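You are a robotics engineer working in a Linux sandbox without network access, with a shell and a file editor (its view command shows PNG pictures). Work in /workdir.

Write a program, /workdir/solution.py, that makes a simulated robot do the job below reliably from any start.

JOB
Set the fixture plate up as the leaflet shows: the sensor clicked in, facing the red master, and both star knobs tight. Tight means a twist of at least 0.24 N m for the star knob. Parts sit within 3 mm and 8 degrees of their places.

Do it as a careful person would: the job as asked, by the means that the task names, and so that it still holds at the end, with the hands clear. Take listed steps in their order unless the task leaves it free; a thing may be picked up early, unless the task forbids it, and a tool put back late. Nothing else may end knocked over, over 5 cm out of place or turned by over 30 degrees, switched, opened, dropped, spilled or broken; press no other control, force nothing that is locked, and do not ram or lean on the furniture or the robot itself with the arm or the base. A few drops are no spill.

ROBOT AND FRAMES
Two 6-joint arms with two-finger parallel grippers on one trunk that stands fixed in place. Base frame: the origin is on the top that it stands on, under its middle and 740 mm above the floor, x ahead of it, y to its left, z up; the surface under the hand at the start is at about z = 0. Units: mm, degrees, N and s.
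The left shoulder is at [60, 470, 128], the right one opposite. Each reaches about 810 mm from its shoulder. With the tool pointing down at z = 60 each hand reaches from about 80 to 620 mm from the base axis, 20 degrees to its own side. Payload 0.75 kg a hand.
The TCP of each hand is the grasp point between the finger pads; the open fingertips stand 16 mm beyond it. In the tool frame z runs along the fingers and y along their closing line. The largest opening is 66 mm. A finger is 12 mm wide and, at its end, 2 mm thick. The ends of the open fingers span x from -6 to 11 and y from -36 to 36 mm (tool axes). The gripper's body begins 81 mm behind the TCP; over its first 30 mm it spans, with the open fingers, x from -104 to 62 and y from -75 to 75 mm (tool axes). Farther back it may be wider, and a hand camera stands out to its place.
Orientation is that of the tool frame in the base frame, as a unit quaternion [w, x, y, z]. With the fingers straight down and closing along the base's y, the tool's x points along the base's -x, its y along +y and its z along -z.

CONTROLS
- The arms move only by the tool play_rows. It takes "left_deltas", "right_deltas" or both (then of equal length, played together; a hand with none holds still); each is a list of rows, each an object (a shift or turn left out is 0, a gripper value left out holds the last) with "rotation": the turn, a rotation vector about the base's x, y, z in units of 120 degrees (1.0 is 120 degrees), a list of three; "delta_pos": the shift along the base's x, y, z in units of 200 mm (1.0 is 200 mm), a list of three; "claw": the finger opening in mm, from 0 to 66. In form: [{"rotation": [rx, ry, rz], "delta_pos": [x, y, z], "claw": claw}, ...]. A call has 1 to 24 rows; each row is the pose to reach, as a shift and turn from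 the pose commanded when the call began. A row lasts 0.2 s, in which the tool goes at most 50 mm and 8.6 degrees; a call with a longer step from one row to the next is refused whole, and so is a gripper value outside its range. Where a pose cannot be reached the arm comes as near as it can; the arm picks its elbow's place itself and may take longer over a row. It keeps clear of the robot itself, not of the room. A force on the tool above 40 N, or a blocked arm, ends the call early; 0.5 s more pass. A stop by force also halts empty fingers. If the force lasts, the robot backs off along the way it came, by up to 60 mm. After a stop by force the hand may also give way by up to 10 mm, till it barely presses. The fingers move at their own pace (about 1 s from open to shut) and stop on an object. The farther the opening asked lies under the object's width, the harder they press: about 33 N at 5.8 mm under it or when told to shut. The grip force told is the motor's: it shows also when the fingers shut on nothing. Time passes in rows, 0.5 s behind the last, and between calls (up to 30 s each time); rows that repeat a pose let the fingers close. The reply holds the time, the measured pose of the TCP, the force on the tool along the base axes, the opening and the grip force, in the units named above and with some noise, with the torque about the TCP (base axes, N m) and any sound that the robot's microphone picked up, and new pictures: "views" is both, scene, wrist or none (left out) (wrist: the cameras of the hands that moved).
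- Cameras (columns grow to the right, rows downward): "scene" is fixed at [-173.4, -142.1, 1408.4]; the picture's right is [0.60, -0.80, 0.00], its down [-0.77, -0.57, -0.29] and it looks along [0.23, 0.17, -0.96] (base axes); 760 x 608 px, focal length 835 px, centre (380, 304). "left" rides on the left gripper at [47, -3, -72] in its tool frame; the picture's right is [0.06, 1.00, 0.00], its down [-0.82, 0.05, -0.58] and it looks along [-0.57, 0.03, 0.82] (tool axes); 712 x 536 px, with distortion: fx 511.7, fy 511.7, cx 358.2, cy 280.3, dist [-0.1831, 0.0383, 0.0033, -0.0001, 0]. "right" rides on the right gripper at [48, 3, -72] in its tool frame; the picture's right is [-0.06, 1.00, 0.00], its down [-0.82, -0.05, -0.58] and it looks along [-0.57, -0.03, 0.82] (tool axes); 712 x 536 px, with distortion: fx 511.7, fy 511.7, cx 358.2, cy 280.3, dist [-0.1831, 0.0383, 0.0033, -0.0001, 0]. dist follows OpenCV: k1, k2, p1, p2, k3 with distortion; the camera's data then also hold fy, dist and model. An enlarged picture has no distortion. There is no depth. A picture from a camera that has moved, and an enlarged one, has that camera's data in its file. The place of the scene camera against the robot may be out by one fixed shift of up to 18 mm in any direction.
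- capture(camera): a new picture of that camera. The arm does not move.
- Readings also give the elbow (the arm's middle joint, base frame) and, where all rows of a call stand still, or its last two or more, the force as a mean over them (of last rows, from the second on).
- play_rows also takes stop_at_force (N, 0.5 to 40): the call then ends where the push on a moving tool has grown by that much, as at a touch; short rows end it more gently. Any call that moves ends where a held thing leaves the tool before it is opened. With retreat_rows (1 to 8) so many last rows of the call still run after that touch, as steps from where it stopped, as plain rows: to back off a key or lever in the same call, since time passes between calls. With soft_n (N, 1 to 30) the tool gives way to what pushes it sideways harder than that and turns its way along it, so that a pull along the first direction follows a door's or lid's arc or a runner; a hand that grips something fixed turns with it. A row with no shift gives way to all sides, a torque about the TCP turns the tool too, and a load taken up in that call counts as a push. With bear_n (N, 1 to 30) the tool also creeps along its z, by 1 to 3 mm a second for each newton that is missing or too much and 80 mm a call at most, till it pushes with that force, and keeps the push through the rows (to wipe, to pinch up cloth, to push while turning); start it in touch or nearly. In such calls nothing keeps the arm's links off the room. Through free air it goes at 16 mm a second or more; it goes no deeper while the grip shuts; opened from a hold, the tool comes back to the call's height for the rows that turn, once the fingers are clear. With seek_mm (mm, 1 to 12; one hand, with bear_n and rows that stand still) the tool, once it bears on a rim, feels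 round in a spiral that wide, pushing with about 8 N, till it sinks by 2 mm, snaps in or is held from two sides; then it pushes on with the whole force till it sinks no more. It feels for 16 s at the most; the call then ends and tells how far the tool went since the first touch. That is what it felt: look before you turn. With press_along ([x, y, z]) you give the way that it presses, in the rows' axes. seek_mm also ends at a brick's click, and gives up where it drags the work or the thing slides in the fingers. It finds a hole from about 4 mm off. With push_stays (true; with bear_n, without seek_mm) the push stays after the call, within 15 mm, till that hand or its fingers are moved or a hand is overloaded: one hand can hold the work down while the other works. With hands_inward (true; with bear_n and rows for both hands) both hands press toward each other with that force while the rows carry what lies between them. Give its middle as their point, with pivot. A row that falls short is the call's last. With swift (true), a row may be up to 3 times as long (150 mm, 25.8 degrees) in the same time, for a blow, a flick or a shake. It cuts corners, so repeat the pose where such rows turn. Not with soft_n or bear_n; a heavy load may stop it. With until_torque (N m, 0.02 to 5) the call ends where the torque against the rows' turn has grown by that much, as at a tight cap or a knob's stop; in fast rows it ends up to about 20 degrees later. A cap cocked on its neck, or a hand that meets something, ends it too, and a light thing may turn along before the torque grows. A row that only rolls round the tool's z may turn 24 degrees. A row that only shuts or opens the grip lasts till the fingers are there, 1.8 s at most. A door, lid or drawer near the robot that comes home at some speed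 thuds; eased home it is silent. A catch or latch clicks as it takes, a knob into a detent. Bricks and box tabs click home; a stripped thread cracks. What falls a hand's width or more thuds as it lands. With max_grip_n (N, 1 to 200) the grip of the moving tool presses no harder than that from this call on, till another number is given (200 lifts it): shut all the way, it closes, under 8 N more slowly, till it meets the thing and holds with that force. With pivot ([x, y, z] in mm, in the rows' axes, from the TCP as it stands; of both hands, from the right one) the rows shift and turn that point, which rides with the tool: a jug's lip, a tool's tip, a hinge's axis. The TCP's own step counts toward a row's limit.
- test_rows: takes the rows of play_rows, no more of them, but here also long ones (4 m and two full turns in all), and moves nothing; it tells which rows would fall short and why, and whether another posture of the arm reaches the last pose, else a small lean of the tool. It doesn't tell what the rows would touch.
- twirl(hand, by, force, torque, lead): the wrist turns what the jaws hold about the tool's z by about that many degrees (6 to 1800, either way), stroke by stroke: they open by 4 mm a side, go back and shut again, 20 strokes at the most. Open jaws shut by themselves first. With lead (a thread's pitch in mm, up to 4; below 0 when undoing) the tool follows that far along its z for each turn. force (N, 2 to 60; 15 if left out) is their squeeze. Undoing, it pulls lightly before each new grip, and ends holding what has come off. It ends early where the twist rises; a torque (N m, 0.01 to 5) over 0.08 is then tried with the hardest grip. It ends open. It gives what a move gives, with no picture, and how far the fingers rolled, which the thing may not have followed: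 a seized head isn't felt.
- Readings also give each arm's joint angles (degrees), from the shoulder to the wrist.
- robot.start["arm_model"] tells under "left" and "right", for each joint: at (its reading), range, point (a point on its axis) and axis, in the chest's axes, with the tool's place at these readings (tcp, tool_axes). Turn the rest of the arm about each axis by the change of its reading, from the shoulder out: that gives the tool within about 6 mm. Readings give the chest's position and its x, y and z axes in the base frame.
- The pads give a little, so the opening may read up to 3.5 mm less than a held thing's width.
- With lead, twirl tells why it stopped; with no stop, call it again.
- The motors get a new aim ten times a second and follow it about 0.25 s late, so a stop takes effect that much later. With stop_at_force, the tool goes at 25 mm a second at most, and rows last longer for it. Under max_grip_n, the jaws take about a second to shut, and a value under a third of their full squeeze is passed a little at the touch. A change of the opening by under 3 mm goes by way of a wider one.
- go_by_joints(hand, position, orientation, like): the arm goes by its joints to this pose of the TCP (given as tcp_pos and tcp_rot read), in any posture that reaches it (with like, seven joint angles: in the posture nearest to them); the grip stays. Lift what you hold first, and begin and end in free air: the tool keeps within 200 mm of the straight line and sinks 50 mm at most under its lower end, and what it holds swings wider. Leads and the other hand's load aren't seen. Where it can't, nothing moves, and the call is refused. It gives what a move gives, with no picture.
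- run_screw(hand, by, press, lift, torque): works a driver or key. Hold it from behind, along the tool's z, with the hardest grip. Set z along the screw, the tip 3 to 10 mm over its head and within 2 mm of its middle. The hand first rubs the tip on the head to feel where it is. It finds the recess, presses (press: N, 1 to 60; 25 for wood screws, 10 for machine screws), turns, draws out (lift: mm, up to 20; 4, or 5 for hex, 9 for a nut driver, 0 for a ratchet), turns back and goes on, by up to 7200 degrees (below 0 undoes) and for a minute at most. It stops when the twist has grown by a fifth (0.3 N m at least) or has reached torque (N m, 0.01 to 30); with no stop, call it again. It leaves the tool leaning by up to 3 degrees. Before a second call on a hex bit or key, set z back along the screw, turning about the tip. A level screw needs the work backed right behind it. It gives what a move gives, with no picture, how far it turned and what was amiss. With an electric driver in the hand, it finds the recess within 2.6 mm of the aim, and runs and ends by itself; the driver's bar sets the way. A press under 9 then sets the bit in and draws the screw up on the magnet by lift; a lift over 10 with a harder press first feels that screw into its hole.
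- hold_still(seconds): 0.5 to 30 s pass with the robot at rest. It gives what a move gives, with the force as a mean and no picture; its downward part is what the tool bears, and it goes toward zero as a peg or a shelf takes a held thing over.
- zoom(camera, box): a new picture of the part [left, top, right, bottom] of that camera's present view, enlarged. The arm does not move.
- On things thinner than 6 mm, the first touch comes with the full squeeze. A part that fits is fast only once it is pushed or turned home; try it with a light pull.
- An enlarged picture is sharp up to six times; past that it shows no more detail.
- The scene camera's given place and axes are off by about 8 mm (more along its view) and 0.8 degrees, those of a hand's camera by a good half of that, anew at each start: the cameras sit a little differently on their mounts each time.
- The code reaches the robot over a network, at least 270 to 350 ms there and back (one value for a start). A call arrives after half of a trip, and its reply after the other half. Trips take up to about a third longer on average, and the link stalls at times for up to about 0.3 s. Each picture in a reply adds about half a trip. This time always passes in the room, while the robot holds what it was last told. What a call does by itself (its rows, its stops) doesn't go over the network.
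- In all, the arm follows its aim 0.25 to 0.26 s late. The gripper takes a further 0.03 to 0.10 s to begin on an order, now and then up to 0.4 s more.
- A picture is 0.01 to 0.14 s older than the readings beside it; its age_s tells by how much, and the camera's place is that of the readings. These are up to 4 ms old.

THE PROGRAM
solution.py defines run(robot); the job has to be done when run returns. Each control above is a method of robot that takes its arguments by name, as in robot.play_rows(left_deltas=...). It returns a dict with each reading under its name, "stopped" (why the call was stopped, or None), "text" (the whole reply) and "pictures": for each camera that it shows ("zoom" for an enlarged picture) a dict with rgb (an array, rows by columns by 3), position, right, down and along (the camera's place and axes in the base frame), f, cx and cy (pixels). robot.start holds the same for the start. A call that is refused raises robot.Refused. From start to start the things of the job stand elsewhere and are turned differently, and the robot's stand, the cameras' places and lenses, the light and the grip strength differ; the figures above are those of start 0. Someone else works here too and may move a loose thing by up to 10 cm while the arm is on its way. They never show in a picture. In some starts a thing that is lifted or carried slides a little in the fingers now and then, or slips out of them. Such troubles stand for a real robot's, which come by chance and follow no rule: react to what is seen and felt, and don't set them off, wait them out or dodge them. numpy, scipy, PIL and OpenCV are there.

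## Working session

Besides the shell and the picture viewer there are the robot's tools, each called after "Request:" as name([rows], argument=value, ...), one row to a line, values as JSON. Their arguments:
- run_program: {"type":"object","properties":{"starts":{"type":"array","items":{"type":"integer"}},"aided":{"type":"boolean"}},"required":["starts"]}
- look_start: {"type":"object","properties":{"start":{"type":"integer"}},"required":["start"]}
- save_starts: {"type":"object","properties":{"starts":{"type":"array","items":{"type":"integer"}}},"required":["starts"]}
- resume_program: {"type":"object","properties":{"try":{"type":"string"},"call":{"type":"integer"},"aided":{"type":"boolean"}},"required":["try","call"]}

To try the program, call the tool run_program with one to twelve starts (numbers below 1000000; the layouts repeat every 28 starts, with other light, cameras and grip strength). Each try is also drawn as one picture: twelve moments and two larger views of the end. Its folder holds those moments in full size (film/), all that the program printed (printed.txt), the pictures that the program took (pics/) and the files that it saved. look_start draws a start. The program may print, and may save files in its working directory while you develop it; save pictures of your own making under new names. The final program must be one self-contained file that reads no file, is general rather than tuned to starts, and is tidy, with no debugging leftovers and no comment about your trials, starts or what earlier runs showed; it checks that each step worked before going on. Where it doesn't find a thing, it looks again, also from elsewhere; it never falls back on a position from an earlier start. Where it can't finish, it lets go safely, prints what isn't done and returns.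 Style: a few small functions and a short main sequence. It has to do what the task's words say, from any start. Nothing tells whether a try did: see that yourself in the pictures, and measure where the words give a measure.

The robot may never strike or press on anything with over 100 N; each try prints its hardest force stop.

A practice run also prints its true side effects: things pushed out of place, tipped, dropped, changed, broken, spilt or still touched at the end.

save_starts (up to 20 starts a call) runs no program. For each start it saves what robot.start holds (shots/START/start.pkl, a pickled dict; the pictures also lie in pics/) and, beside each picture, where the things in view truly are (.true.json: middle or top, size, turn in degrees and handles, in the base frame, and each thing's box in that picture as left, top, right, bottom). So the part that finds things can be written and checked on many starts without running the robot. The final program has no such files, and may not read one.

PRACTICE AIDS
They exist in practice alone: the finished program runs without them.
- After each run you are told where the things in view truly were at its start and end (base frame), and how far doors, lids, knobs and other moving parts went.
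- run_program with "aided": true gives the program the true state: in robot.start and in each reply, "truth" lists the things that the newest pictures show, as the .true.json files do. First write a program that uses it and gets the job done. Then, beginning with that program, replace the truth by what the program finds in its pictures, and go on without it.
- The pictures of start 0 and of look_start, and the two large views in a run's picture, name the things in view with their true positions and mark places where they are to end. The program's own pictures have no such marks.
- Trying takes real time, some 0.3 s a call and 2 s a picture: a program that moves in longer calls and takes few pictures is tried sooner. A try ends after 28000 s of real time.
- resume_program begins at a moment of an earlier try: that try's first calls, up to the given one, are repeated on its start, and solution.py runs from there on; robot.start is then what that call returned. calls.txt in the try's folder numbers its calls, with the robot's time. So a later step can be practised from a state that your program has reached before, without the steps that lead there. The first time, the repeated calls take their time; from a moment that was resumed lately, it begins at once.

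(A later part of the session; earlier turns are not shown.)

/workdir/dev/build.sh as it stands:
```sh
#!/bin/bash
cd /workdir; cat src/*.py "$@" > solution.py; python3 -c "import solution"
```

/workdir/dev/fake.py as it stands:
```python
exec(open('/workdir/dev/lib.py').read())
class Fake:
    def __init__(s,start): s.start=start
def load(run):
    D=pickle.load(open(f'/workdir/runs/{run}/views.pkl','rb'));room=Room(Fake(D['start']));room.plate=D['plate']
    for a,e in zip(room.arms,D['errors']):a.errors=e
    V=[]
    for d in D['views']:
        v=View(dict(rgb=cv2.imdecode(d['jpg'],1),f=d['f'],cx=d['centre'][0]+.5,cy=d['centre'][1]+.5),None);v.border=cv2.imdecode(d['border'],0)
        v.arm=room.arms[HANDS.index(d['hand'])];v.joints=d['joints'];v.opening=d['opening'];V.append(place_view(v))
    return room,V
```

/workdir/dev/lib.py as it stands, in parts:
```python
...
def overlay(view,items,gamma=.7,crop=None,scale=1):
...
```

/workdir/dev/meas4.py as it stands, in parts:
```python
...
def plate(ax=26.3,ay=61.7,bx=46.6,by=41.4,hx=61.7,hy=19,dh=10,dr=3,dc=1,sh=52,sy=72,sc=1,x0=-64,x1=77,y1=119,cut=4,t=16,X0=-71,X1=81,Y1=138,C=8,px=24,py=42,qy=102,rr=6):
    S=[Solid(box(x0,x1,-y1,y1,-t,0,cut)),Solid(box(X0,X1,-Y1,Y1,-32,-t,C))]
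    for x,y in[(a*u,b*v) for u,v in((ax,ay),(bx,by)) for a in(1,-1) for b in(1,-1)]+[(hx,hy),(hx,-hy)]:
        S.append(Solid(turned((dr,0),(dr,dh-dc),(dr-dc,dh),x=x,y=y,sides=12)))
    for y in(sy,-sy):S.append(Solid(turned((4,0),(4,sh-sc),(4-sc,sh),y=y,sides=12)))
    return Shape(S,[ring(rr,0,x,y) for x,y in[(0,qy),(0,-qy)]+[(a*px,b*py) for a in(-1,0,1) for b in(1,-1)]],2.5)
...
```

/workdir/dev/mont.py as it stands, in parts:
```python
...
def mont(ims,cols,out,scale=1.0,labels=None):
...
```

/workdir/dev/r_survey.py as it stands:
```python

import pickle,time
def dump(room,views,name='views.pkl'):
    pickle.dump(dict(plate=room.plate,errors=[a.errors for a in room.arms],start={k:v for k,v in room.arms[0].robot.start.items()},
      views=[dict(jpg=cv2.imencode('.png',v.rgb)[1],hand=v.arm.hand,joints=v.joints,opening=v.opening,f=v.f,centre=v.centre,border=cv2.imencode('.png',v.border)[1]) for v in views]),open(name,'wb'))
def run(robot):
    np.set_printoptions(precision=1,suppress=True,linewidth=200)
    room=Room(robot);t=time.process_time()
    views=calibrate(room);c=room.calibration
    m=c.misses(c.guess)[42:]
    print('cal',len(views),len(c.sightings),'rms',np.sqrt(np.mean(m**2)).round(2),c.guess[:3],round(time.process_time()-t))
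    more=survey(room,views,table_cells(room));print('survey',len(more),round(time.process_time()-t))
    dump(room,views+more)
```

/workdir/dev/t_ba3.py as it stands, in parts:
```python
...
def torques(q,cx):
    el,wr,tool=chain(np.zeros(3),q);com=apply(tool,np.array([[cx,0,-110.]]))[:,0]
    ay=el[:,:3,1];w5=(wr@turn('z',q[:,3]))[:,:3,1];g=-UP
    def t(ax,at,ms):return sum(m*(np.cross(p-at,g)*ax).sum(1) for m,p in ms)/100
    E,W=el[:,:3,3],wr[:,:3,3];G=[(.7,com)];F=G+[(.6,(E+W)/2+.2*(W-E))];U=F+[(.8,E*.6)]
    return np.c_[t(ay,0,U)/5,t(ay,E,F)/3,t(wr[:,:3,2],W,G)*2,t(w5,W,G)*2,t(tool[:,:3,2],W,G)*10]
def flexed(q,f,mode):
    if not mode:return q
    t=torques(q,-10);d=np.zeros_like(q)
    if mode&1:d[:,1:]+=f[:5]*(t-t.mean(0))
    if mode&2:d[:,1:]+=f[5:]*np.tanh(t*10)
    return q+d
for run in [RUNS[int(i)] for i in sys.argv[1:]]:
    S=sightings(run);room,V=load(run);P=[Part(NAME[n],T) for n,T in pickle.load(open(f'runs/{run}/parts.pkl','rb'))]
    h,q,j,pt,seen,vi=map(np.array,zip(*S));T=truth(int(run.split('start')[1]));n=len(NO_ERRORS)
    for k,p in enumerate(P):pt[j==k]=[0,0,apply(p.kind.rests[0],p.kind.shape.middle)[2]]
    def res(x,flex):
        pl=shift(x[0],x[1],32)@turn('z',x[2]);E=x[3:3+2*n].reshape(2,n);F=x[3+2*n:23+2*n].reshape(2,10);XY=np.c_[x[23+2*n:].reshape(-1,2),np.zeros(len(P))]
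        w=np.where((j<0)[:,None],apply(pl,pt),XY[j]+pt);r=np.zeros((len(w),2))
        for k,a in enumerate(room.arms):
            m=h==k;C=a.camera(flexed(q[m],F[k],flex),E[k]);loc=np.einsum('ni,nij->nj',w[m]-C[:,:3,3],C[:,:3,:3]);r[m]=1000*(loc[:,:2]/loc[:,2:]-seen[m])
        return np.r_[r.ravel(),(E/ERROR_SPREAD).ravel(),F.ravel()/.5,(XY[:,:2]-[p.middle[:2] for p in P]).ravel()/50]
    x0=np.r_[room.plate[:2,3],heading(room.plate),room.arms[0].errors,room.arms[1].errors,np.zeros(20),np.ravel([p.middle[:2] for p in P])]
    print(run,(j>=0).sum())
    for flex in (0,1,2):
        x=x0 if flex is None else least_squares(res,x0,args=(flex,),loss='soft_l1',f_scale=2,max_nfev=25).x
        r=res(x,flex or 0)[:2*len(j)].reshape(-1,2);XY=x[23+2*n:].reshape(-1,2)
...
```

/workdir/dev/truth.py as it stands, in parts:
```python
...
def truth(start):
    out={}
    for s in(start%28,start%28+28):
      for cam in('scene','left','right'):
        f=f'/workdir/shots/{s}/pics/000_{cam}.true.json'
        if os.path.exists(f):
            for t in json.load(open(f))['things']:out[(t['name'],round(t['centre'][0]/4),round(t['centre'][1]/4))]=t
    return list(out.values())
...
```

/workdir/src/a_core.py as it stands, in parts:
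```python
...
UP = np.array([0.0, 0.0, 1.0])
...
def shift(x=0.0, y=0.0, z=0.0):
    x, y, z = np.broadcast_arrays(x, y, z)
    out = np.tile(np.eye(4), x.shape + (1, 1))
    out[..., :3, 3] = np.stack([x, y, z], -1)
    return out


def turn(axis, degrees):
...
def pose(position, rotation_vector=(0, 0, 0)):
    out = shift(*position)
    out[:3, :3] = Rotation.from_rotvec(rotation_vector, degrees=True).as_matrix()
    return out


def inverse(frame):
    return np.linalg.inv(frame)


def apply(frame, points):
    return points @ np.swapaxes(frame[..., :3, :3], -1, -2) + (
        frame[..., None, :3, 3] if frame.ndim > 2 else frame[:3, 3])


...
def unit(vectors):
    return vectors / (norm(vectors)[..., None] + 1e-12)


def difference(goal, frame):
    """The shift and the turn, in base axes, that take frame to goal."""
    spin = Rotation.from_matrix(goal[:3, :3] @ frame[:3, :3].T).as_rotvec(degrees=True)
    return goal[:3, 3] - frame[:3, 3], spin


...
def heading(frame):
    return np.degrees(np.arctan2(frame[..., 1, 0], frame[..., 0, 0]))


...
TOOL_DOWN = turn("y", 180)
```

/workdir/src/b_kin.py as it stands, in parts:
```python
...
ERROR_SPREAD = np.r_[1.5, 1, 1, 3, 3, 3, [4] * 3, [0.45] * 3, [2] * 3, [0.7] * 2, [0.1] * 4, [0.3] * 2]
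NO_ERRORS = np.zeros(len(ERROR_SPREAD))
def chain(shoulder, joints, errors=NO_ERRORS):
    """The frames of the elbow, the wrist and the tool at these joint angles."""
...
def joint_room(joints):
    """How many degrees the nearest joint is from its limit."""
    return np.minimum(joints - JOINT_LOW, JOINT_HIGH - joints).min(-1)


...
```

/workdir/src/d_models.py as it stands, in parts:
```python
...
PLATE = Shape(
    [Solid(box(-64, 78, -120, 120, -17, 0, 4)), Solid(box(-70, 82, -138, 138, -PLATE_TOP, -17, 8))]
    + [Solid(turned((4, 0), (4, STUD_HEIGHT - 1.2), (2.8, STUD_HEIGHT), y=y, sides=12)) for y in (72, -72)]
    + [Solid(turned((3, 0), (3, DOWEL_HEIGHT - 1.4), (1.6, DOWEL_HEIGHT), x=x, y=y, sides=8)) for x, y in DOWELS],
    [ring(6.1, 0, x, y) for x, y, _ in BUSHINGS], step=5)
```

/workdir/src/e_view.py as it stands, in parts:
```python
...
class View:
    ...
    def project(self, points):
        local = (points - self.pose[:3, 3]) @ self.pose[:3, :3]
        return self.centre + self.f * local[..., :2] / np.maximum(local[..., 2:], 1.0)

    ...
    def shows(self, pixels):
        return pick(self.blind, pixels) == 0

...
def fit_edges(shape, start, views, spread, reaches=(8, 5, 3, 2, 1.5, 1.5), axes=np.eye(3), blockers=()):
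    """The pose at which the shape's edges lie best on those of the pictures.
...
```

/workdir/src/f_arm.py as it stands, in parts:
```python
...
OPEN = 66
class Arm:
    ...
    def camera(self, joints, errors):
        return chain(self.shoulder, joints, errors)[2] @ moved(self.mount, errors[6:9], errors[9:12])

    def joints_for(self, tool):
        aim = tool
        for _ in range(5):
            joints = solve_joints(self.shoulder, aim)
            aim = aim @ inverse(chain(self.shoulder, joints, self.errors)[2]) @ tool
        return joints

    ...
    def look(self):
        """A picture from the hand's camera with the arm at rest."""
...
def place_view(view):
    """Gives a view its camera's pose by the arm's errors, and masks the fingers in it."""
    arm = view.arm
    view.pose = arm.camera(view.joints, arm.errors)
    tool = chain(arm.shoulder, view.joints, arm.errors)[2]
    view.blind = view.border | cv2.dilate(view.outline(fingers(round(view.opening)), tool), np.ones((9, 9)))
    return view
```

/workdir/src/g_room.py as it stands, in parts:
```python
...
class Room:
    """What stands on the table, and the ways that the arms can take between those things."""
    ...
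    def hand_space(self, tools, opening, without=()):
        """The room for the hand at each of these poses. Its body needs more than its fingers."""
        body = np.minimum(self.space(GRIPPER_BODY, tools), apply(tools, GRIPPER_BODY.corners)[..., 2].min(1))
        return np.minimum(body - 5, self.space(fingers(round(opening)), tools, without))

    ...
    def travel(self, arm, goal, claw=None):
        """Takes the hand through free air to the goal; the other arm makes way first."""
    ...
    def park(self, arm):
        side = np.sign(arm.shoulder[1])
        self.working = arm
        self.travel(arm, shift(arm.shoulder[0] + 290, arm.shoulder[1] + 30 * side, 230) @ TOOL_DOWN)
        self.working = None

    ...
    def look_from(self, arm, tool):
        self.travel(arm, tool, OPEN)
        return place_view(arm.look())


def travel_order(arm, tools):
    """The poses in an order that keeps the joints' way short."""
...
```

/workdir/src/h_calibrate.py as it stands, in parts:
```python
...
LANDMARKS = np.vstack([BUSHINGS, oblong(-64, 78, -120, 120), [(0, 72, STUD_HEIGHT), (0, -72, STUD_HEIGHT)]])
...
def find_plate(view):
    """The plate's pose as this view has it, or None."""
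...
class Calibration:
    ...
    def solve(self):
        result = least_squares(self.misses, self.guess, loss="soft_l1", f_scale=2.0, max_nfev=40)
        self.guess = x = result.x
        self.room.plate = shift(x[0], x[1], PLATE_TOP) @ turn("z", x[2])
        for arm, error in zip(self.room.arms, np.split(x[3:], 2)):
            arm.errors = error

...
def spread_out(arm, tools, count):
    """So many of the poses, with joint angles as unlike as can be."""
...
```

```bash
cd /workdir && python3 - <<'E'
exec(open('dev/truth.py').read())
room,V=load('014_start0')
open('dev/r_out.py','w').write(f'''
def run(robot):
    np.set_printoptions(precision=2,suppress=True,linewidth=200)
    room=Room(robot);room.plate=np.array({room.plate.tolist()})
    for a,e in zip(room.arms,{[a.errors.tolist() for a in room.arms]}):a.errors=np.array(e)
    for a in room.arms: room.park(a)
    a=room.arms[0]
    for q in {[V[i].joints.round(2).tolist() for i in (5,6,7,6)]}+[[-36,43,38,-48,106,-90],[-36,43,38,-40,100,-111]]:
        room.travel(a,chain(a.shoulder,np.array(q,float),a.errors)[2],OPEN)
        for k in range(3):
            r0=a.read;v=place_view(a.look());p=find_plate(v)
            print(k,a.joints.round(1),np.array(a.reply['left_joint angles'])[[0,1,3,4,5,6]],'mv',np.r_[difference(a.read,r0)].round(1),a.reply['pictures']['left'].get('age_s'),None if p is None else np.r_[difference(p,room.plate)].round(1),a.force)
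''')
E
dev/build.sh dev/r_out.py
```

```text
(no output)
```

Request:
run_program(starts=[0])

```text
start 0: the program ran to its end; ended at 65 s after 28 calls; force stops 0; side effects: none; picture: runs/015_start0/film.png
truly, at the start (base frame, mm): rest pin middle [171.0, 34.0, 12.0], turned 150.0 degrees; rest pin middle [300.0, 328.0, 12.0], turned -37.0 degrees; rest pin middle [421.0, 122.0, 12.0], turned 123.0 degrees; heel post middle [144.0, 332.0, 27.0], turned -8.0 degrees; heel post middle [217.0, 62.0, 27.0], turned 45.0 degrees; orange corner locator middle [365.0, 232.0, 12.0], turned -130.0 degrees; blue corner locator middle [437.0, -42.0, 12.0], turned -150.0 degrees; blue corner locator middle [403.0, 315.0, 12.0], turned 99.0 degrees; blue corner locator middle [470.0, 85.0, 12.0], turned -4.0 degrees; sensor holder middle [219.0, 493.0, 14.0], turned 94.0 degrees; setting master middle [224.0, -361.0, 26.0], turned 18.0 degrees; clamp strap middle [197.0, -159.0, 6.0], turned -86.0 degrees; clamp strap middle [92.0, -111.0, 6.0], turned -46.0 degrees; part sensor middle [252.0, 429.0, 21.0], turned -165.0 degrees; star knob middle [267.0, -183.0, 13.0], turned 6.0 degrees; star knob middle [480.0, -255.0, 13.0], turned 180.0 degrees
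truly, at the end (base frame, mm): rest pin middle [171.0, 34.0, 12.0], turned 150.0 degrees; rest pin middle [300.0, 328.0, 12.0], turned -37.0 degrees; rest pin middle [421.0, 122.0, 12.0], turned 123.0 degrees; heel post middle [144.0, 332.0, 27.0], turned -8.0 degrees; heel post middle [217.0, 62.0, 27.0], turned 45.0 degrees; orange corner locator middle [365.0, 232.0, 12.0], turned -130.0 degrees; blue corner locator middle [437.0, -42.0, 12.0], turned -150.0 degrees; blue corner locator middle [403.0, 315.0, 12.0], turned 99.0 degrees; blue corner locator middle [470.0, 85.0, 12.0], turned -4.0 degrees; sensor holder middle [219.0, 493.0, 14.0], turned 94.0 degrees; setting master middle [224.0, -361.0, 26.0], turned 18.0 degrees; clamp strap middle [197.0, -159.0, 6.0], turned -86.0 degrees; clamp strap middle [92.0, -111.0, 6.0], turned -46.0 degrees; part sensor middle [252.0, 429.0, 21.0], turned -165.0 degrees; star knob middle [267.0, -183.0, 13.0], turned 6.0 degrees; star knob middle [480.0, -255.0, 13.0], turned 180.0 degrees
36.2  43.2  37.6  48.3 105.6 112.4] mv [-0.1 -0.1  0.1 -0.1 -0.1  0. ] 0.03 [-0.6 -3.2  1.6  0.   0.2  0. ] [-6.8  5.5 -2.3]
1 [ -36.2   43.    37.8  -48.3  105.5 -112.3] [ 36.2  43.2  37.5  48.3 105.6 112.4] mv [ 0.  -0.1  0.   0.   0.   0. ] 0.039 [-0.6 -3.3  1.5  0.   0.2  0. ] [-5.6  4.7 -2.2]
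2 [ -36.2   43.3   37.3  -48.3  105.8 -112.4] [ 36.2  43.2  37.5  48.4 105.6 112.4] mv [ 0.1  0.   0.   0.   0.  -0.2] 0.019 [-0.6 -3.2  1.5  0.   0.2  0. ] [-5.5  4.2 -1.7]
0 [-84.3  50.3  28.6  41.8 121.   75. ] [ 84.3  50.3  28.6 -41.9 121.  -75. ] mv [0.1 0.  0.1 0.  0.  0. ] 0.018 [-0.7  0.4  0.6 -0.2 -0.  -0.1] [-1.7  9.4 -1.3]
1 [-84.3  50.3  28.5  41.8 121.1  75. ] [ 84.3  50.3  28.6 -41.9 121.  -75. ] mv [ 0.  -0.1 -0.1  0.   0.   0. ] 0.048 [-0.7  0.5  0.6 -0.2 -0.  -0.1] [-0.1  5.1 -0.5]
2 [-84.3  50.3  28.6  41.8 121.   75. ] [ 84.3  50.3  28.6 -41.9 121.  -75. ] mv [ 0.   0.  -0.1  0.   0.   0. ] 0.021 [-0.8  0.4  0.6 -0.2 -0.  -0.1] [ 0.   4.9 -0.7]
0 [ -37.2   47.6   28.   -46.7  110.9 -116.5] [ 37.2  47.5  28.2  46.7 110.7 116.4] mv [-0.1  0.1  0.3  0.1  0.1 -0. ] 0.033 [-0.3 -5.9  2.8 -0.1  0.5  0.2] [ 6.6 -5.2  0.2]
1 [ -37.2   47.4   28.2  -46.6  110.7 -116.4] [ 37.2  47.4  28.2  46.7 110.7 116.4] mv [-0.1 -0.1  0.4 -0.1 -0.1  0. ] 0.03 [-0.3 -5.9  2.7 -0.1  0.5  0.2] [ 6.7 -4.3  1.3]
2 [ -37.2   47.4   28.2  -46.7  110.7 -116.5] [ 37.2  47.4  28.2  46.7 110.7 116.4] mv [-0.1  0.   0.3  0.   0.   0. ] 0.046 [-0.5 -5.7  2.9 -0.1  0.5  0.2] [ 5.8 -4.6  0.4]
0 [-35.9  42.9  38.6 -48.4 105.7 -89.8] [ 35.9  42.9  38.8  48.4 105.7  89.6] mv [0.  0.2 0.  0.  0.1 0.1] 0.032 [-0.6 -2.7  0.8 -0.   0.3  0. ] [ 9.2 -6.6  2.4]
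1 [-35.9  42.9  38.6 -48.4 105.8 -89.8] [ 35.9  42.9  38.8  48.5 105.6  89.6] mv [0.  0.1 0.2 0.  0.  0. ] 0.038 [-0.6 -2.7  0.9 -0.   0.3  0.1] [ 8.6 -6.2  1.3]
2 [-35.9  42.8  38.8 -48.4 105.6 -89.7] [ 35.9  42.8  38.8  48.5 105.6  89.6] mv [ 0.   0.   0.3 -0.1 -0.   0. ] 0.028 [-0.6 -2.6  0.8 -0.1  0.3  0.1] [ 8.4 -6.   1. ]
0 [ -36.    43.    37.   -39.6  100.5 -110.8] [ 36.   43.1  36.9  39.6 100.6 110.9] mv [-0.1 -0.3  0.  -0.1 -0.1 -0. ] 0.036 [-0.5 -3.   1.1 -0.1  0.1  0.1] [ 2.6 -3.3  1.8]
1 [ -36.    43.    37.   -39.6  100.6 -110.9] [ 36.   43.1  36.9  39.6 100.6 110.9] mv [0.  0.  0.1 0.  0.  0. ] 0.046 [-0.5 -3.   1.1 -0.   0.1  0.1] [ 3.4 -2.7  1.2]
2 [ -36.    43.    36.9  -39.6  100.6 -110.9] [ 36.   43.   36.9  39.6 100.5 110.9] mv [-0.1 -0.1  0.2  0.   0.   0. ] 0.029 [-0.4 -3.   1.2 -0.1  0.1  0.1] [ 3.  -2.7  1. ]
```

```bash
cd /workdir && python3 - <<'E'
s=open('dev/t_ba3.py').read()
a=s.index('def flexed');b=s.index('for run in')
s=s[:a]+'''def flexed(q,f,mode):
    d=np.zeros_like(q);r=np.radians(q)
    if mode==1:d+=f[:6]*(r-r.mean(0))*3
    if mode==2:d+=f[:6]*np.sin(r)*2+f[6:]*np.cos(r)*2
    if mode==3:d+=f[:6]*np.sin(2*r)+f[6:]*np.cos(2*r)
    if mode==4:t=torques(q,-10);d[:,1:]+=3*f[:5]*(t-t.mean(0))+f[5:10]*np.tanh(t*10)
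    if mode==5:d[:,2]+=f[0]*np.exp(-(q[:,2]-30)/10);d[:,1]+=f[1]*np.exp(-(q[:,2]-30)/10)
    return q+d
'''+s[b:]
s=s.replace('23+2*n','27+2*n').replace('.reshape(2,10)','.reshape(2,12)').replace('np.zeros(20)','np.zeros(24)').replace('(0,1,2)','(0,1,2,3,4,5)').replace("loss='soft_l1',f_scale=2,","").replace("'flex',x[3+2*n:27+2*n]","x[3+2*n:27+2*n].reshape(2,12)[int(run[-1]=='3')]")
open('dev/t_ba4.py','w').write(s)
E
export OMP_NUM_THREADS=1 OPENBLAS_NUM_THREADS=1; (python3 dev/t_ba4.py 2 > tmp/a.txt 2>&1 & python3 dev/t_ba4.py 3 > tmp/b.txt 2>&1; wait); cat tmp/a.txt tmp/b.txt | tr -s ' '| cut -c1-420; python3 - <<'E'
exec(open('dev/truth.py').read())
for r,k in(('014_start0',0),('014_start3',1),('014_start7',1),('013_start5',0)):
    room,V=load(r);print(room.arms[k].errors)
room,V=load('014_start0')
for v in V[:12]:print(v.joints.round(),end=' ')
E
```

```text
014_start0 78
 0 plate 1.8 parts 1.92 1.15 [-0. 0. -0. 0. -0. -0. -0. -0. 0. 0. -0. 0.]
 1 plate 1.63 parts 1.84 0.94 [ 0.04 0.15 0.13 -0.05 0.05 0.01 0. 0. -0. 0. 0. 0. ]
 2 plate 1.4 parts 1.7 0.91 [-0.05 0.24 -0.21 0.05 0.44 0.12 0.08 0.28 -0.32 -0.21 0.06 0.01]
 3 plate 1.38 parts 1.58 0.87 [-0.04 0.5 -0.41 0.19 -0.06 -0. 0.13 -0.04 -0.12 -0.06 -0.23 0.16]
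 4 plate 1.51 parts 1.78 1.1 [ 0.03 0.47 0.07 0.02 -0.23 0.15 -0.15 -0.15 -0.14 0.1 0. -0. ]
 5 plate 1.8 parts 1.91 1.14 [ 0.02 -0.04 0. 0. 0. -0. 0. -0. -0. -0. -0. 0. ]
014_start3 86
 0 plate 0.92 parts 1.11 1.1 [ 0. -0. -0. 0. 0. -0. 0. -0. -0. 0. 0. -0.]
 1 plate 0.84 parts 0.92 1.03 [ 0.08 0.15 0.09 0. 0.07 0. -0. 0. 0. -0. -0. -0. ]
 2 plate 0.6 parts 0.72 0.77 [-0.08 0.11 -0.13 -0. 0. 0.01 -0.17 -0.15 -0.08 0.24 -0.08 -0.05]
 3 plate 0.63 parts 0.77 0.83 [-0.11 0.1 -0.1 0.05 -0.1 0.01 -0.07 -0.17 -0.01 0.14 -0.06 -0.01]
 4 plate 0.72 parts 0.91 0.99 [-0.04 -0.18 0.05 -0.06 -0.1 -0.07 -0.17 -0.13 0.02 0.03 0. -0. ]
 5 plate 0.76 parts 1.02 1.03 [ 0.43 -0.03 0. 0. -0. 0. -0. -0. 0. -0. -0. -0. ]
[-2.08 -0.01 -0.41  2.77 -4.47 -2.36  1.56 -1.18 -0.49 -0.62  0.04 -0.04 -0.25 -0.6  -1.55 -1.51 -1.6  -0.11  0.2   0.28  0.05  0.4   0.11]
[ 1.07 -0.17 -0.87  0.77 -3.38 -3.5  -2.83 -4.45 -1.55 -0.31  0.05 -0.03 -0.22 -1.   -0.98  0.2  -0.1  -0.31 -0.02 -0.06 -0.27 -0.08  0.86]
[ 0.1   0.1  -0.11  2.53 -2.43 -0.24 -1.96 -0.27 -4.87  0.54 -0.32 -0.   -0.13 -0.24 -0.29  0.51  0.18 -0.09  0.01 -0.04 -0.11  0.07  0.08]
[-0.56 -0.54  0.02  2.86  0.95 -0.31 -0.2  -1.68  0.21 -0.26  0.1   0.01 -0.12  0.07 -1.44 -0.02  0.16 -0.01 -0.04 -0.06  0.02  0.24  0.44]
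[-50.  15.  61. -23. 100. -49.] [-53.  14.  79. -15.  86. -27.] [-59.  38.  38.  -5. 115.  -6.] [-32.   9.  92. -50.  78. -80.] [ -52.   -2.  119.  -40.   29. -121.] [ -71.   22.   69.    9.   78. -156.] [ -36.   43.   38.  -48.  106. -111.] [-85.  49.  32.  42. 119.  73.] [-84.  12.  90.  41.  78.  79.] [-68.  -0. 118.  30.  24. 151.] [-48.  16.  78. -15.  75. 157.] [-71.  29.  48.  16.  95. 161.] 
```

```bash
cd /workdir && python3 - <<'E'
exec(open('dev/truth.py').read())
ims=[]
for r,i in(('014_start0',6),('014_start3',20)):
    room,V=load(r);v=V[i];ims.append(overlay(v,[(PLATE,room.plate)],1));print(v.pose[:3,3],v.pose[:3,2],chain(v.arm.shoulder,v.joints,v.arm.errors)[1][:3,3],chain(v.arm.shoulder,v.joints,v.arm.errors)[2][:3])
mont(ims,2,'tmp/m.png',.9)
E
```

```text
[412.42  30.79 290.01] [-0.32  0.04 -0.95] [482.97 130.45 351.28] [[ -0.22  -0.84  -0.5  383.82]
 [ -0.73   0.48  -0.48  33.61]
 [  0.65   0.25  -0.72 207.37]]
[381.12  -5.71 284.02] [-0.17  0.04 -0.99] [460.22 -93.12 346.65] [[ -0.42   0.77  -0.47 366.24]
 [  0.6    0.63   0.49   5.12]
 [  0.68  -0.08  -0.73 200.23]]
```

View /workdir/tmp/m.png

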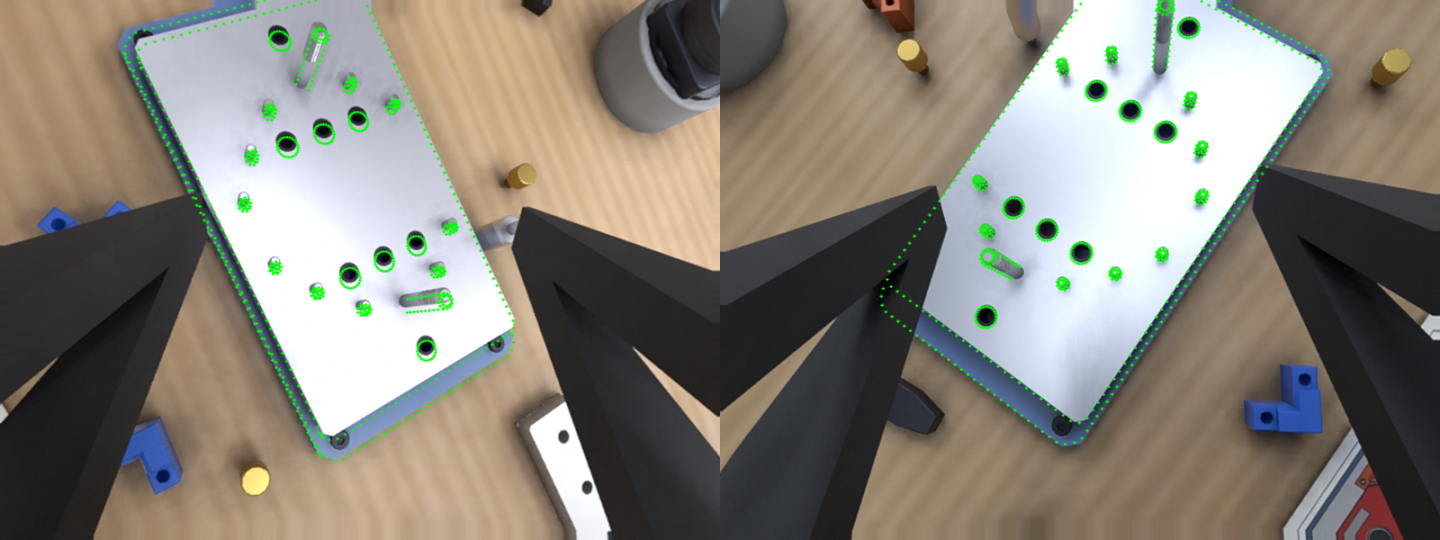

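```bash
cd /workdir && python3 - <<'E'
exec(open('dev/truth.py').read())
room,V=load('014_start0')
s=open('dev/r_survey.py').read()
s=s[:s.index('def run(')]+f'''
def run(robot):
    room=Room(robot);room.plate=np.array({room.plate.tolist()})
    for a,e in zip(room.arms,{[a.errors.tolist() for a in room.arms]}):a.errors=np.array(e)
    for a in room.arms: room.park(a)
    a=room.arms[0];d=room.random.uniform;n=6000
    axes=turn('z',d(-180,180,n))@turn('y',d(-15,40,n))@turn('x',d(-25,25,n))@TOOL_DOWN
    back=a.mount[:3,3]+np.outer(d(190,300,n),unit(a.mount[:3,:3]@[0,-.22,1]))
    T=shift(*room.plate[:3,3])@axes@shift(*-back.T);T=T[joint_room(a.joints_for(T))>2];T=T[room.hand_space(T,OPEN)>15]
    V=[room.look_from(a,t) for t in travel_order(a,spread_out(a,T,75))]
    dump(room,V)
'''
open('dev/r_out.py','w').write(s)
E
dev/build.sh dev/r_out.py
```

```text
(no output)
```

Request:
run_program(starts=[0])

```text
start 0: the program ran to its end; ended at 244 s after 153 calls; force stops 0; side effects: none; picture: runs/016_start0/film.png
truly, at the start (base frame, mm): rest pin middle [171.0, 34.0, 12.0], turned 150.0 degrees; rest pin middle [300.0, 328.0, 12.0], turned -37.0 degrees; rest pin middle [421.0, 122.0, 12.0], turned 123.0 degrees; heel post middle [144.0, 332.0, 27.0], turned -8.0 degrees; heel post middle [217.0, 62.0, 27.0], turned 45.0 degrees; orange corner locator middle [365.0, 232.0, 12.0], turned -130.0 degrees; blue corner locator middle [437.0, -42.0, 12.0], turned -150.0 degrees; blue corner locator middle [403.0, 315.0, 12.0], turned 99.0 degrees; blue corner locator middle [470.0, 85.0, 12.0], turned -4.0 degrees; sensor holder middle [219.0, 493.0, 14.0], turned 94.0 degrees; setting master middle [224.0, -361.0, 26.0], turned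 18.0 degrees; clamp strap middle [197.0, -159.0, 6.0], turned -86.0 degrees; clamp strap middle [92.0, -111.0, 6.0], turned -46.0 degrees; part sensor middle [252.0, 429.0, 21.0], turned -165.0 degrees; star knob middle [267.0, -183.0, 13.0], turned 6.0 degrees; star knob middle [480.0, -255.0, 13.0], turned 180.0 degrees
truly, at the end (base frame, mm): rest pin middle [171.0, 34.0, 12.0], turned 150.0 degrees; rest pin middle [300.0, 328.0, 12.0], turned -37.0 degrees; heel post middle [144.0, 332.0, 27.0], turned -8.0 degrees; heel post middle [217.0, 62.0, 27.0], turned 45.0 degrees; orange corner locator middle [365.0, 232.0, 12.0], turned -130.0 degrees; blue corner locator middle [437.0, -42.0, 12.0], turned -150.0 degrees; blue corner locator middle [403.0, 315.0, 12.0], turned 99.0 degrees; sensor holder middle [219.0, 493.0, 14.0], turned 94.0 degrees; setting master middle [224.0, -361.0, 26.0], turned 18.0 degrees; clamp strap middle [197.0, -159.0, 6.0], turned -86.0 degrees; clamp strap middle [92.0, -111.0, 6.0], turned -46.0 degrees; star knob middle [267.0, -183.0, 13.0], turned 6.0 degrees; star knob middle [480.0, -255.0, 13.0], turned 180.0 degrees; leaflet middle [610.0, -9.0, 133.0], turned -89.0 degrees; pin rack middle [230.0, 290.0, 9.0], turned -90.0 degrees
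```

```bash
cd /workdir && cat > dev/t_play.py <<'E'
exec(open('dev/truth.py').read())
room,V=load('016_start0');a=room.arms[0];f='runs/016_start0/s.pkl'
if not os.path.exists(f):
    S=[]
    for v in V:
        ft=fit_edges(PLATE,room.plate,[v],[4,4,4,1,1,1],(14,10,6,4,3,2,1.5,1.5))
        if ft.score>.45:
            pts=apply(ft.pose,LANDMARKS);loc=apply(inverse(v.pose),pts);S.append((v.joints,loc[:,:2]/loc[:,2:],v.shows(v.project(pts))))
    pickle.dump(S,open(f,'wb'))
q,seen,shown=map(np.array,zip(*pickle.load(open(f,'rb'))));n=len(NO_ERRORS);print(len(q))
def torques(q,c):
    el,wr,tool=chain(np.zeros(3),q);com=apply(tool,np.array([[c[0],c[1],-110.]]))[:,0]
    ay=el[:,:3,1];w5=(wr@turn('z',q[:,3]))[:,:3,1];g=-UP
    def t(ax,at,ms):return sum(m*(np.cross(p-at,g)*ax).sum(1) for m,p in ms)/90
    E,W=el[:,:3,3],wr[:,:3,3];G=[(1,com)];F=G+[(.9,(E+W)/2+.2*(W-E))];U=F+[(1.1,E*.6)]
    return np.c_[t(ay,0,U)/10,t(ay,E,F)/5,t(wr[:,:3,2],W,G),t(w5,W,G),t(tool[:,:3,2],W,G)*9]
def res(x,mode,flat=True):
    pl=shift(x[0],x[1],32)@turn('z',x[2]);e=x[3:3+n];f=x[3+n:];d=np.zeros_like(q);t=torques(q,f[10:12]*10)
    if mode&1:d[:,1:]+=f[:5]*(t-t.mean(0))
    if mode&2:d[:,1:]+=f[5:10]*np.tanh(t/(.1*np.exp(f[12:17])))
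    loc=apply(inverse(a.camera(q+d,e))@pl,LANDMARKS);r=1000*(loc[...,:2]/loc[...,2:]-seen)*shown[...,None]
    return np.r_[r.ravel(),e/ERROR_SPREAD,f] if flat else np.sqrt((r**2).sum((1,2))/shown.sum(1)/2)
x0=np.r_[room.plate[:2,3],heading(room.plate),a.errors,np.zeros(17)]
for mode in range(4):
    x=least_squares(res,x0,args=(mode,),loss='soft_l1',max_nfev=40).x;r=res(x,mode,False)
    print(mode,np.sqrt((r**2).mean()).round(2),np.sort(r)[[len(r)//2,-8,-4,-2,-1]],x[3+n:])
    if mode in(0,3):
        t=torques(q,x[3+n:][10:12]*10);print(x[3:3+n])
        for i in np.argsort(-r)[:8]:print('   ',r[i].round(1),q[i].round(),t[i])
E
python3 dev/t_play.py
```

```text
75
0 1.82 [1.13 2.51 4.93 5.66 5.82] [0. 0. 0. 0. 0. 0. 0. 0. 0. 0. 0. 0. 0. 0. 0. 0. 0.]
[-0.01 -0.03 -0.45  2.76 -4.47 -2.09  1.25 -1.59 -0.31 -0.8   0.13 -0.02  0.   -0.   -1.57 -1.19 -1.11  0.02  0.13  0.32  0.09  0.44  0.13]
    5.8 [ -42.   45.   36.  -37.  104. -127.] [ 1.25  1.05  0.57 -0.03  0.  ]
    5.7 [-46.  44.  30. -17. 116.  69.] [ 1.22  1.01  0.26 -0.16  0.  ]
    5.0 [ -47.    5.  112.  -49.   36. -137.] [0.78 1.08 0.39 0.21 0.  ]
    4.9 [-43.  44.  39. -36. 111. -42.] [ 1.22  1.03  0.54 -0.17  0.  ]
    3.7 [ -51.   46.   36.  -20.  102. -166.] [ 1.26  1.06  0.34 -0.06 -0.  ]
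    3.0 [-47.  12.  79. -15.  87.  40.] [0.88 1.09 0.26 0.04 0.  ]
    2.9 [ -47.   14.   96.  -38.   55. -105.] [ 0.92  1.08  0.47  0.14 -0.  ]
    2.5 [-52.  27.  57.  -9. 102.  45.] [ 1.07  1.06  0.15 -0.09  0.  ]
1 1.64 [1.06 2.19 3.34 4.81 5.35] [-0.36 -1.1  -0.   -0.08 -0.11  0.   -0.   -0.    0.    0.   -1.08  1.19  0.    0.    0.    0.    0.  ]
2 1.76 [1.07 2.5  4.89 5.62 5.95] [-0.    0.   -0.    0.    0.    0.19 -0.19  0.27 -0.04 -0.07 -1.15  1.62 -0.    0.    2.77  0.63  0.01]
3 1.63 [1.03 2.28 3.36 4.71 5.36] [-0.35 -1.1  -0.04 -0.06 -0.05  0.13 -0.31  0.02 -0.01 -0.04 -1.01  1.13  0.   -0.   -2.44 -0.67 -0.51]
[-0.47  0.13 -0.31  2.74 -4.45 -2.14  1.37 -1.63 -0.19 -0.76  0.1  -0.02 -0.07 -0.05 -2.52  0.06 -1.82  0.02  0.14  0.34  0.07  0.33  0.04]
    5.4 [ -42.   45.   36.  -37.  104. -127.] [ 1.23  1.02  0.54 -0.17  0.9 ]
    4.7 [-46.  44.  30. -17. 116.  69.] [ 1.24  1.04  0.33 -0.02 -0.5 ]
    4.6 [-43.  44.  39. -36. 111. -42.] [ 1.23  1.03  0.41 -0.17  0.26]
    3.4 [ -47.    5.  112.  -49.   36. -137.] [0.77 1.05 0.49 0.09 1.04]
    3.3 [ -51.   46.   36.  -20.  102. -166.] [ 1.25  1.03  0.42 -0.19  0.38]
    2.7 [-59.   1. 115.  -2.  26. 153.] [0.74 1.09 0.16 0.58 0.91]
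    2.5 [-47.  12.  79. -15.  87.  40.] [ 0.9   1.13  0.24  0.2  -0.4 ]
    2.3 [-52.  27.  57.  -9. 102.  45.] [ 1.09  1.1   0.14  0.08 -0.22]
```

```bash
cd /workdir && python3 - <<'E'
s=open('dev/t_play.py').read()
s=s[:s.index('for mode in range(4)')]+'''
x=least_squares(res,x0,args=(0,),loss='cauchy',f_scale=.7,max_nfev=60).x;r0=res(x,0)[:seen.size].reshape(len(q),-1);q0=q.copy();J=[]
for k in range(6):
    q=q0.copy();q[:,k]+=.1;J.append((res(x,0)[:seen.size].reshape(len(q),-1)-r0)*10)
q=q0;J=np.stack(J,-1);rr=res(x,0,False);print(np.median(rr))
D=np.array([np.linalg.solve(j.T@j/.3**2+np.eye(6)/.2**2,-j.T@r/.3**2) for j,r in zip(J,r0)])
for i in np.argsort(q[:,0])[::-1]:
    if rr[i]>1.2 or q[i,0]>-48:print(i,rr[i].round(1),q[i].round().astype(int),(D[i]*100).round().astype(int),(q[i]-q[i-1]).round().astype(int))
'''
exec(s)
E
```

```text
75
1.0284028296538272
48 1.8 [ -33   21   75  -48   82 -117] [ 3 -7 12  1  1 -2] [ 10   7  -3 -13   6  -1]
13 0.6 [-38  14  85 -29  73 125] [ 8  7 -9 -8 15  4] [ 10   8 -16 -12  17  29]
73 1.0 [-38  11  93 -47  71 -70] [ 5  0  7 -7  0  1] [ 40   5   2 -69  -8 -59]
49 3.1 [ -40   37   59  -44   92 -100] [  8 -10  21   0  -2  11] [ -7  16 -17   4  10  17]
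0 1.0 [-41  25  68 -28  97  29] [  7  -4   5 -12   3   4] [ 10 -22  32  -8  -5 196]
67 0.6 [-41  26  56 -36 103 -52] [ 14  -4   9 -15   4  14] [ 31  24 -41 -42  41  32]
50 6.4 [ -42   45   36  -37  104 -127] [  3 -22  43  22   3  27] [ -2   8 -23   7  12 -27]
16 1.7 [-43  39  48 -27  94 158] [  6   5 -12  -2  17   1] [ 12  -1  15 -21 -10  23]
69 5.5 [-43  44  39 -36 111 -42] [  7 -34  60  17 -14  37] [  9   9  -2 -13   3  24]
47 0.9 [ -43   14   79  -35   76 -116] [ 4  1 -7 -3 13 -7] [  4  -1 -17   3  21 -10]
30 6.2 [-46  44  30 -17 116  69] [  8 -17  42   5  -1  40] [ 12  43 -84 -16  90 -84]
1 3.0 [-47  12  79 -15  87  40] [ 10  11 -17 -26  10   8] [ -6 -13  11  13 -10  11]
65 5.4 [ -47    5  112  -49   36 -137] [  1  -1   2  46   5 -39] [ 10   9  -2 -27   2  -8]
46 3.2 [ -47   14   96  -38   55 -105] [  0  -9  22   6 -15  -3] [  1  17  -8  -2   0 -15]
57 0.5 [ -47   24   70  -25   77 -163] [ -3  -1  -2   8   1 -10] [  6  -9  14  -9 -10  -1]
45 0.3 [-48  -3 104 -36  55 -90] [ 3  3  0 -8  0  0] [  8 -17  13 -17  -3  -2]
12 0.3 [-48   6 101 -17  56  96] [ 4  0 -2 -5  6  2] [ 13  -6  10 -22  -3 -14]
42 1.6 [-48  27  72 -31  80 -73] [  7 -10  16  -5 -10  10] [  6  -8  15 -12 -11  10]
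35 1.3 [-48  12  83 -26  81 -37] [  7  11 -16 -12  10   0] [ 11  -3  11 -20 -12 -27]
74 4.4 [ -51   46   36  -20  102 -166] [-3 -5 13 20  8 11] [-12  36 -57  27  30 -97]
3 2.5 [-52  27  57  -9 102  45] [  2  -7   2 -13  -1   5] [ 10  -2  -4 -13   9  -6]
56 1.3 [ -53   33   56  -16   87 -162] [ -4   5 -17  12   7  -5] [ 11   0   7 -17  -4  -2]
41 1.6 [-53  35  57 -19  91 -83] [ 2  1 -4  3  2 -1] [ 18  -6  23 -26 -20  -5]
15 2.5 [-55  40  34  -5 105 135] [  6   2   6 -10   7  17] [ -3  12 -32   6  22  21]
44 1.6 [-55  14  91 -20  58 -88] [ 2 -4  9  3 -7 -1] [  1  -8  15  -4 -16 -10]
43 1.2 [-56  22  76 -16  74 -78] [ 4  0 -4 -3  2  2] [-9 -5  4 15 -6 -6]
60 1.3 [ -57   10   98  -13   46 -147] [  5  -2  14  -6 -15   3] [ -9   9   2  11 -10   7]
29 1.6 [-59   1 115  -2  26 153] [ -2  -2  -8 -12  14  21] [ 15 -11  19 -33 -27   4]
34 2.1 [-60  15  71  -7  93 -11] [  8  -7  10 -21 -12  10] [  7   7 -29 -22  35 -33]
51 1.7 [ -60   41   40  -11  101 -115] [  1  14 -32   2  29   2] [-17  -4   4  26  -3  12]
17 1.2 [-61  32  51   1  91 166] [ -8  11 -22  12  11  -7] [-18  -7   3  27  -4   8]
2 1.5 [-62  29  61   5  93  51] [  7   2  -3 -17  -4   7] [-15  17 -18  20   6  11]
61 1.6 [ -63   -7  113   -3   36 -149] [-6  0  2  0 -5  0] [ -5 -17  15  10  -9  -2]
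27 1.8 [-63  -6 116  18  34 128] [-4  1 -6 -6  3 10] [  6 -13   8 -13  -3 -15]
22 1.5 [-65  20  78   9  69 152] [  1  17 -22   2  14   1] [ 13   2   6 -19 -11   8]
7 1.3 [-67  11  81  14  80  57] [  7  10 -23 -16  14  19] [  8 -16  13 -11 -10  19]
40 2.1 [-72  41  34   6 111 -78] [-4  6 -7 -4  0  4] [ -7  13 -19  10  12 -18]
28 1.4 [-74  13  96  31  53 150] [-1  3  2 12  2 -7] [-10  18 -20  13  19  21]
38 1.6 [-76  18  69  10  92 -56] [-2  2  4 -4 -6  0] [-10   3 -15   8  21  -9]
20 1.9 [-80  34  62  37  90 108] [  4  24 -35   3  22  17] [  3  -6  25   0 -15 -25]
19 1.2 [-83  41  37  37 105 133] [  0  20 -34   6  11  16] [-12  10 -12  19  12 -15]
```

```bash
cd /workdir && python3 - <<'E'
s=open('dev/t_play.py').read()
s=s[:s.index('def res(')]+'''
def res(x,mode,flat=True):
    pl=shift(x[0],x[1],32)@turn('z',x[2]);e=x[3:3+n];f=x[3+n:];d=np.zeros_like(q);r=np.radians(q);pr=1
    if mode=='free':pr=20
    if mode=='gain':d+=f[:6]*(r-r.mean(0))
    if type(mode) is int:d+=f[:6]*np.sin(mode*r)+f[6:]*np.cos(mode*r)
    if mode=='hyst':d+=f[:6]*np.tanh(np.diff(q,axis=0,prepend=q[:1])/2)
    C=a.camera(q+d,e);C=C.copy()
    loc=apply(inverse(C)@pl,LANDMARKS);u=loc[...,:2]/loc[...,2:]
    if mode=='lens':u=u*(1+f[:2]/100+f[2]/100*(u**2).sum(-1,keepdims=True))
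    r=1000*(u-seen)*shown[...,None]
    return np.r_[r.ravel(),e/ERROR_SPREAD/pr,f/2] if flat else np.sqrt((r**2).sum((1,2))/shown.sum(1)/2)
x0=np.r_[room.plate[:2,3],heading(room.plate),a.errors,np.zeros(12)]
for mode in ('no','free','gain','hyst','lens',1,2,3,4,6):
    x=least_squares(res,x0,args=(mode,),max_nfev=30).x;r=res(x,mode,False)
    print(mode,np.sqrt((r**2).mean()).round(2),np.sort(r)[[len(r)//2,-8,-4,-2,-1]],x[3:3+n] if mode=='free' else x[3+n:])
'''
exec(s)
E
```

```text
75
no 1.77 [1.19 2.67 4.12 4.74 5.1 ] [0. 0. 0. 0. 0. 0. 0. 0. 0. 0. 0. 0.]
free 1.77 [1.21 2.67 4.1  4.72 5.1 ] [-1.47  0.12 -0.49  2.69 -4.46 -2.15  1.35 -1.54 -1.01 -0.8   0.13  0.06  1.76  0.14 -1.42 -1.84 -1.39  0.06  0.13  0.36  0.01  0.34  0.1 ]
gain 1.58 [1.14 2.54 3.01 3.75 3.99] [0.28 0.48 0.63 0.11 0.35 0.01 0.   0.   0.   0.   0.   0.  ]
hyst 1.7 [1.15 2.54 3.75 4.39 5.1 ] [-0.01  0.02 -0.   -0.02  0.01 -0.02  0.    0.    0.    0.    0.    0.  ]
lens 1.76 [1.18 2.66 4.15 4.75 5.08] [0.12 0.05 0.15 0.   0.   0.   0.   0.   0.   0.   0.   0.  ]
1 1.37 [1.08 2.04 2.56 3.34 3.88] [-0.64  0.69 -0.05  0.16  0.27  0.05  0.71  0.36 -0.73 -0.73 -0.31  0.  ]
2 1.36 [0.98 2.01 2.75 3.24 3.71] [-0.29  0.29 -0.35  0.05 -0.15 -0.01  0.01 -0.09 -0.13 -0.22 -0.11  0.03]
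3 1.4 [1.04 1.99 2.78 3.58 3.61] [-0.02  0.09 -0.09  0.01 -0.05 -0.02 -0.13 -0.09  0.14 -0.13  0.05 -0.04]
4 1.48 [1.08 2.17 3.14 3.99 4.02] [ 0.08  0.02  0.06 -0.    0.01  0.01 -0.01 -0.04  0.04 -0.1   0.02  0.02]
6 1.67 [1.16 2.54 3.36 4.49 4.68] [-0.01 -0.01 -0.   -0.   -0.   -0.02 -0.    0.02 -0.   -0.03  0.02 -0.03]
```

```bash
cd /workdir && python3 - <<'E'
s=open('dev/t_play.py').read()
s=s[:s.index('def res(')]+'''
def full(q,f,g):
    F=[pose(f[6*k:6*k+3],f[6*k+3:6*k+6]) for k in range(7)];q=q.T
    return shift(*a.shoulder)@F[0]@turn('z',q[0])@F[1]@turn('y',q[1])@shift(59.55,0,300)@F[2]@turn('y',q[2])@shift(z=300)@F[3]@turn('z',q[3])@F[4]@turn('y',q[4])@F[5]@turn('z',q[5])@shift(z=199.8)@a.mount@F[6]
def res(x,mode,flat=True):
    f=x[42:];d=np.zeros_like(q);t=torques(q,f[10:12]*10)
    if mode&1:d[:,1:]+=f[:5]*(t-t.mean(0))
    if mode&2:d[:,1:]+=f[5:10]*np.tanh(t/(.1*np.exp(f[12:17])))
    loc=apply(inverse(full(q+d,x[:42],0))@room.plate,LANDMARKS);u=loc[...,:2]/loc[...,2:]
    r=1000*(u-seen)*shown[...,None]
    return np.r_[r.ravel(),x[:42]/5,f] if flat else np.sqrt((r**2).sum((1,2))/shown.sum(1)/2)
for mode in (0,1,3):
    x=least_squares(res,np.zeros(59),args=(mode,),max_nfev=30).x;r=res(x,mode,False)
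    print(mode,np.sqrt((r**2).mean()).round(2),np.sort(r)[[len(r)//2,-8,-4,-2,-1]],x[42:])
    if mode==0:print(x[:42].reshape(7,6))
C=a.camera(q,a.errors)
for i in np.argsort(-r)[:7]:print(r[i].round(1),C[i,:3,3].round(),C[i,:3,2],shown[i].sum())
'''
exec(s)
E
```

```text
75
0 1.28 [0.91 1.7  2.74 3.13 4.08] [0. 0. 0. 0. 0. 0. 0. 0. 0. 0. 0. 0. 0. 0. 0. 0. 0.]
[[-2.59 -5.39 -0.67  0.19  0.18 -0.92]
 [-3.86  1.01 -0.64  0.41  0.47 -0.9 ]
 [-0.22  0.94 -1.91 -0.09 -0.45  0.26]
 [-0.02  0.93 -0.51  0.13 -0.31  1.31]
 [-1.29 -0.57 -0.54  0.11 -2.23  1.24]
 [ 0.66 -0.54 -0.94  0.13 -2.22 -1.54]
 [-1.51 -0.9  -1.84  0.04  0.79  0.29]]
1 1.18 [0.92 1.64 2.05 3.08 3.29] [-0.43 -0.26 -0.47 -0.37 -0.71  0.   -0.    0.    0.    0.   -0.1  -0.02  0.    0.    0.    0.    0.  ]
3 1.16 [0.99 1.61 1.92 3.05 3.18] [-0.45 -0.31 -0.77 -0.36 -0.04 -0.   -0.03  0.21  0.01 -0.42 -0.02 -0.    0.   -0.    1.76 -1.35 -0.16]
3.2 [408. 102. 243.] [-0.44 -0.57 -0.69] 11
3.0 [306.  88. 224.] [-0.17 -0.32 -0.93] 11
2.4 [399.  -6. 257.] [-0.32  0.22 -0.92] 10
1.9 [178. -43. 250.] [ 0.67  0.19 -0.72] 9
1.8 [315. 172. 270.] [ 0.02 -0.74 -0.67] 11
1.8 [335. 117. 268.] [-0.1  -0.61 -0.78] 11
1.7 [334.  87. 222.] [-0.25 -0.26 -0.93] 11
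```

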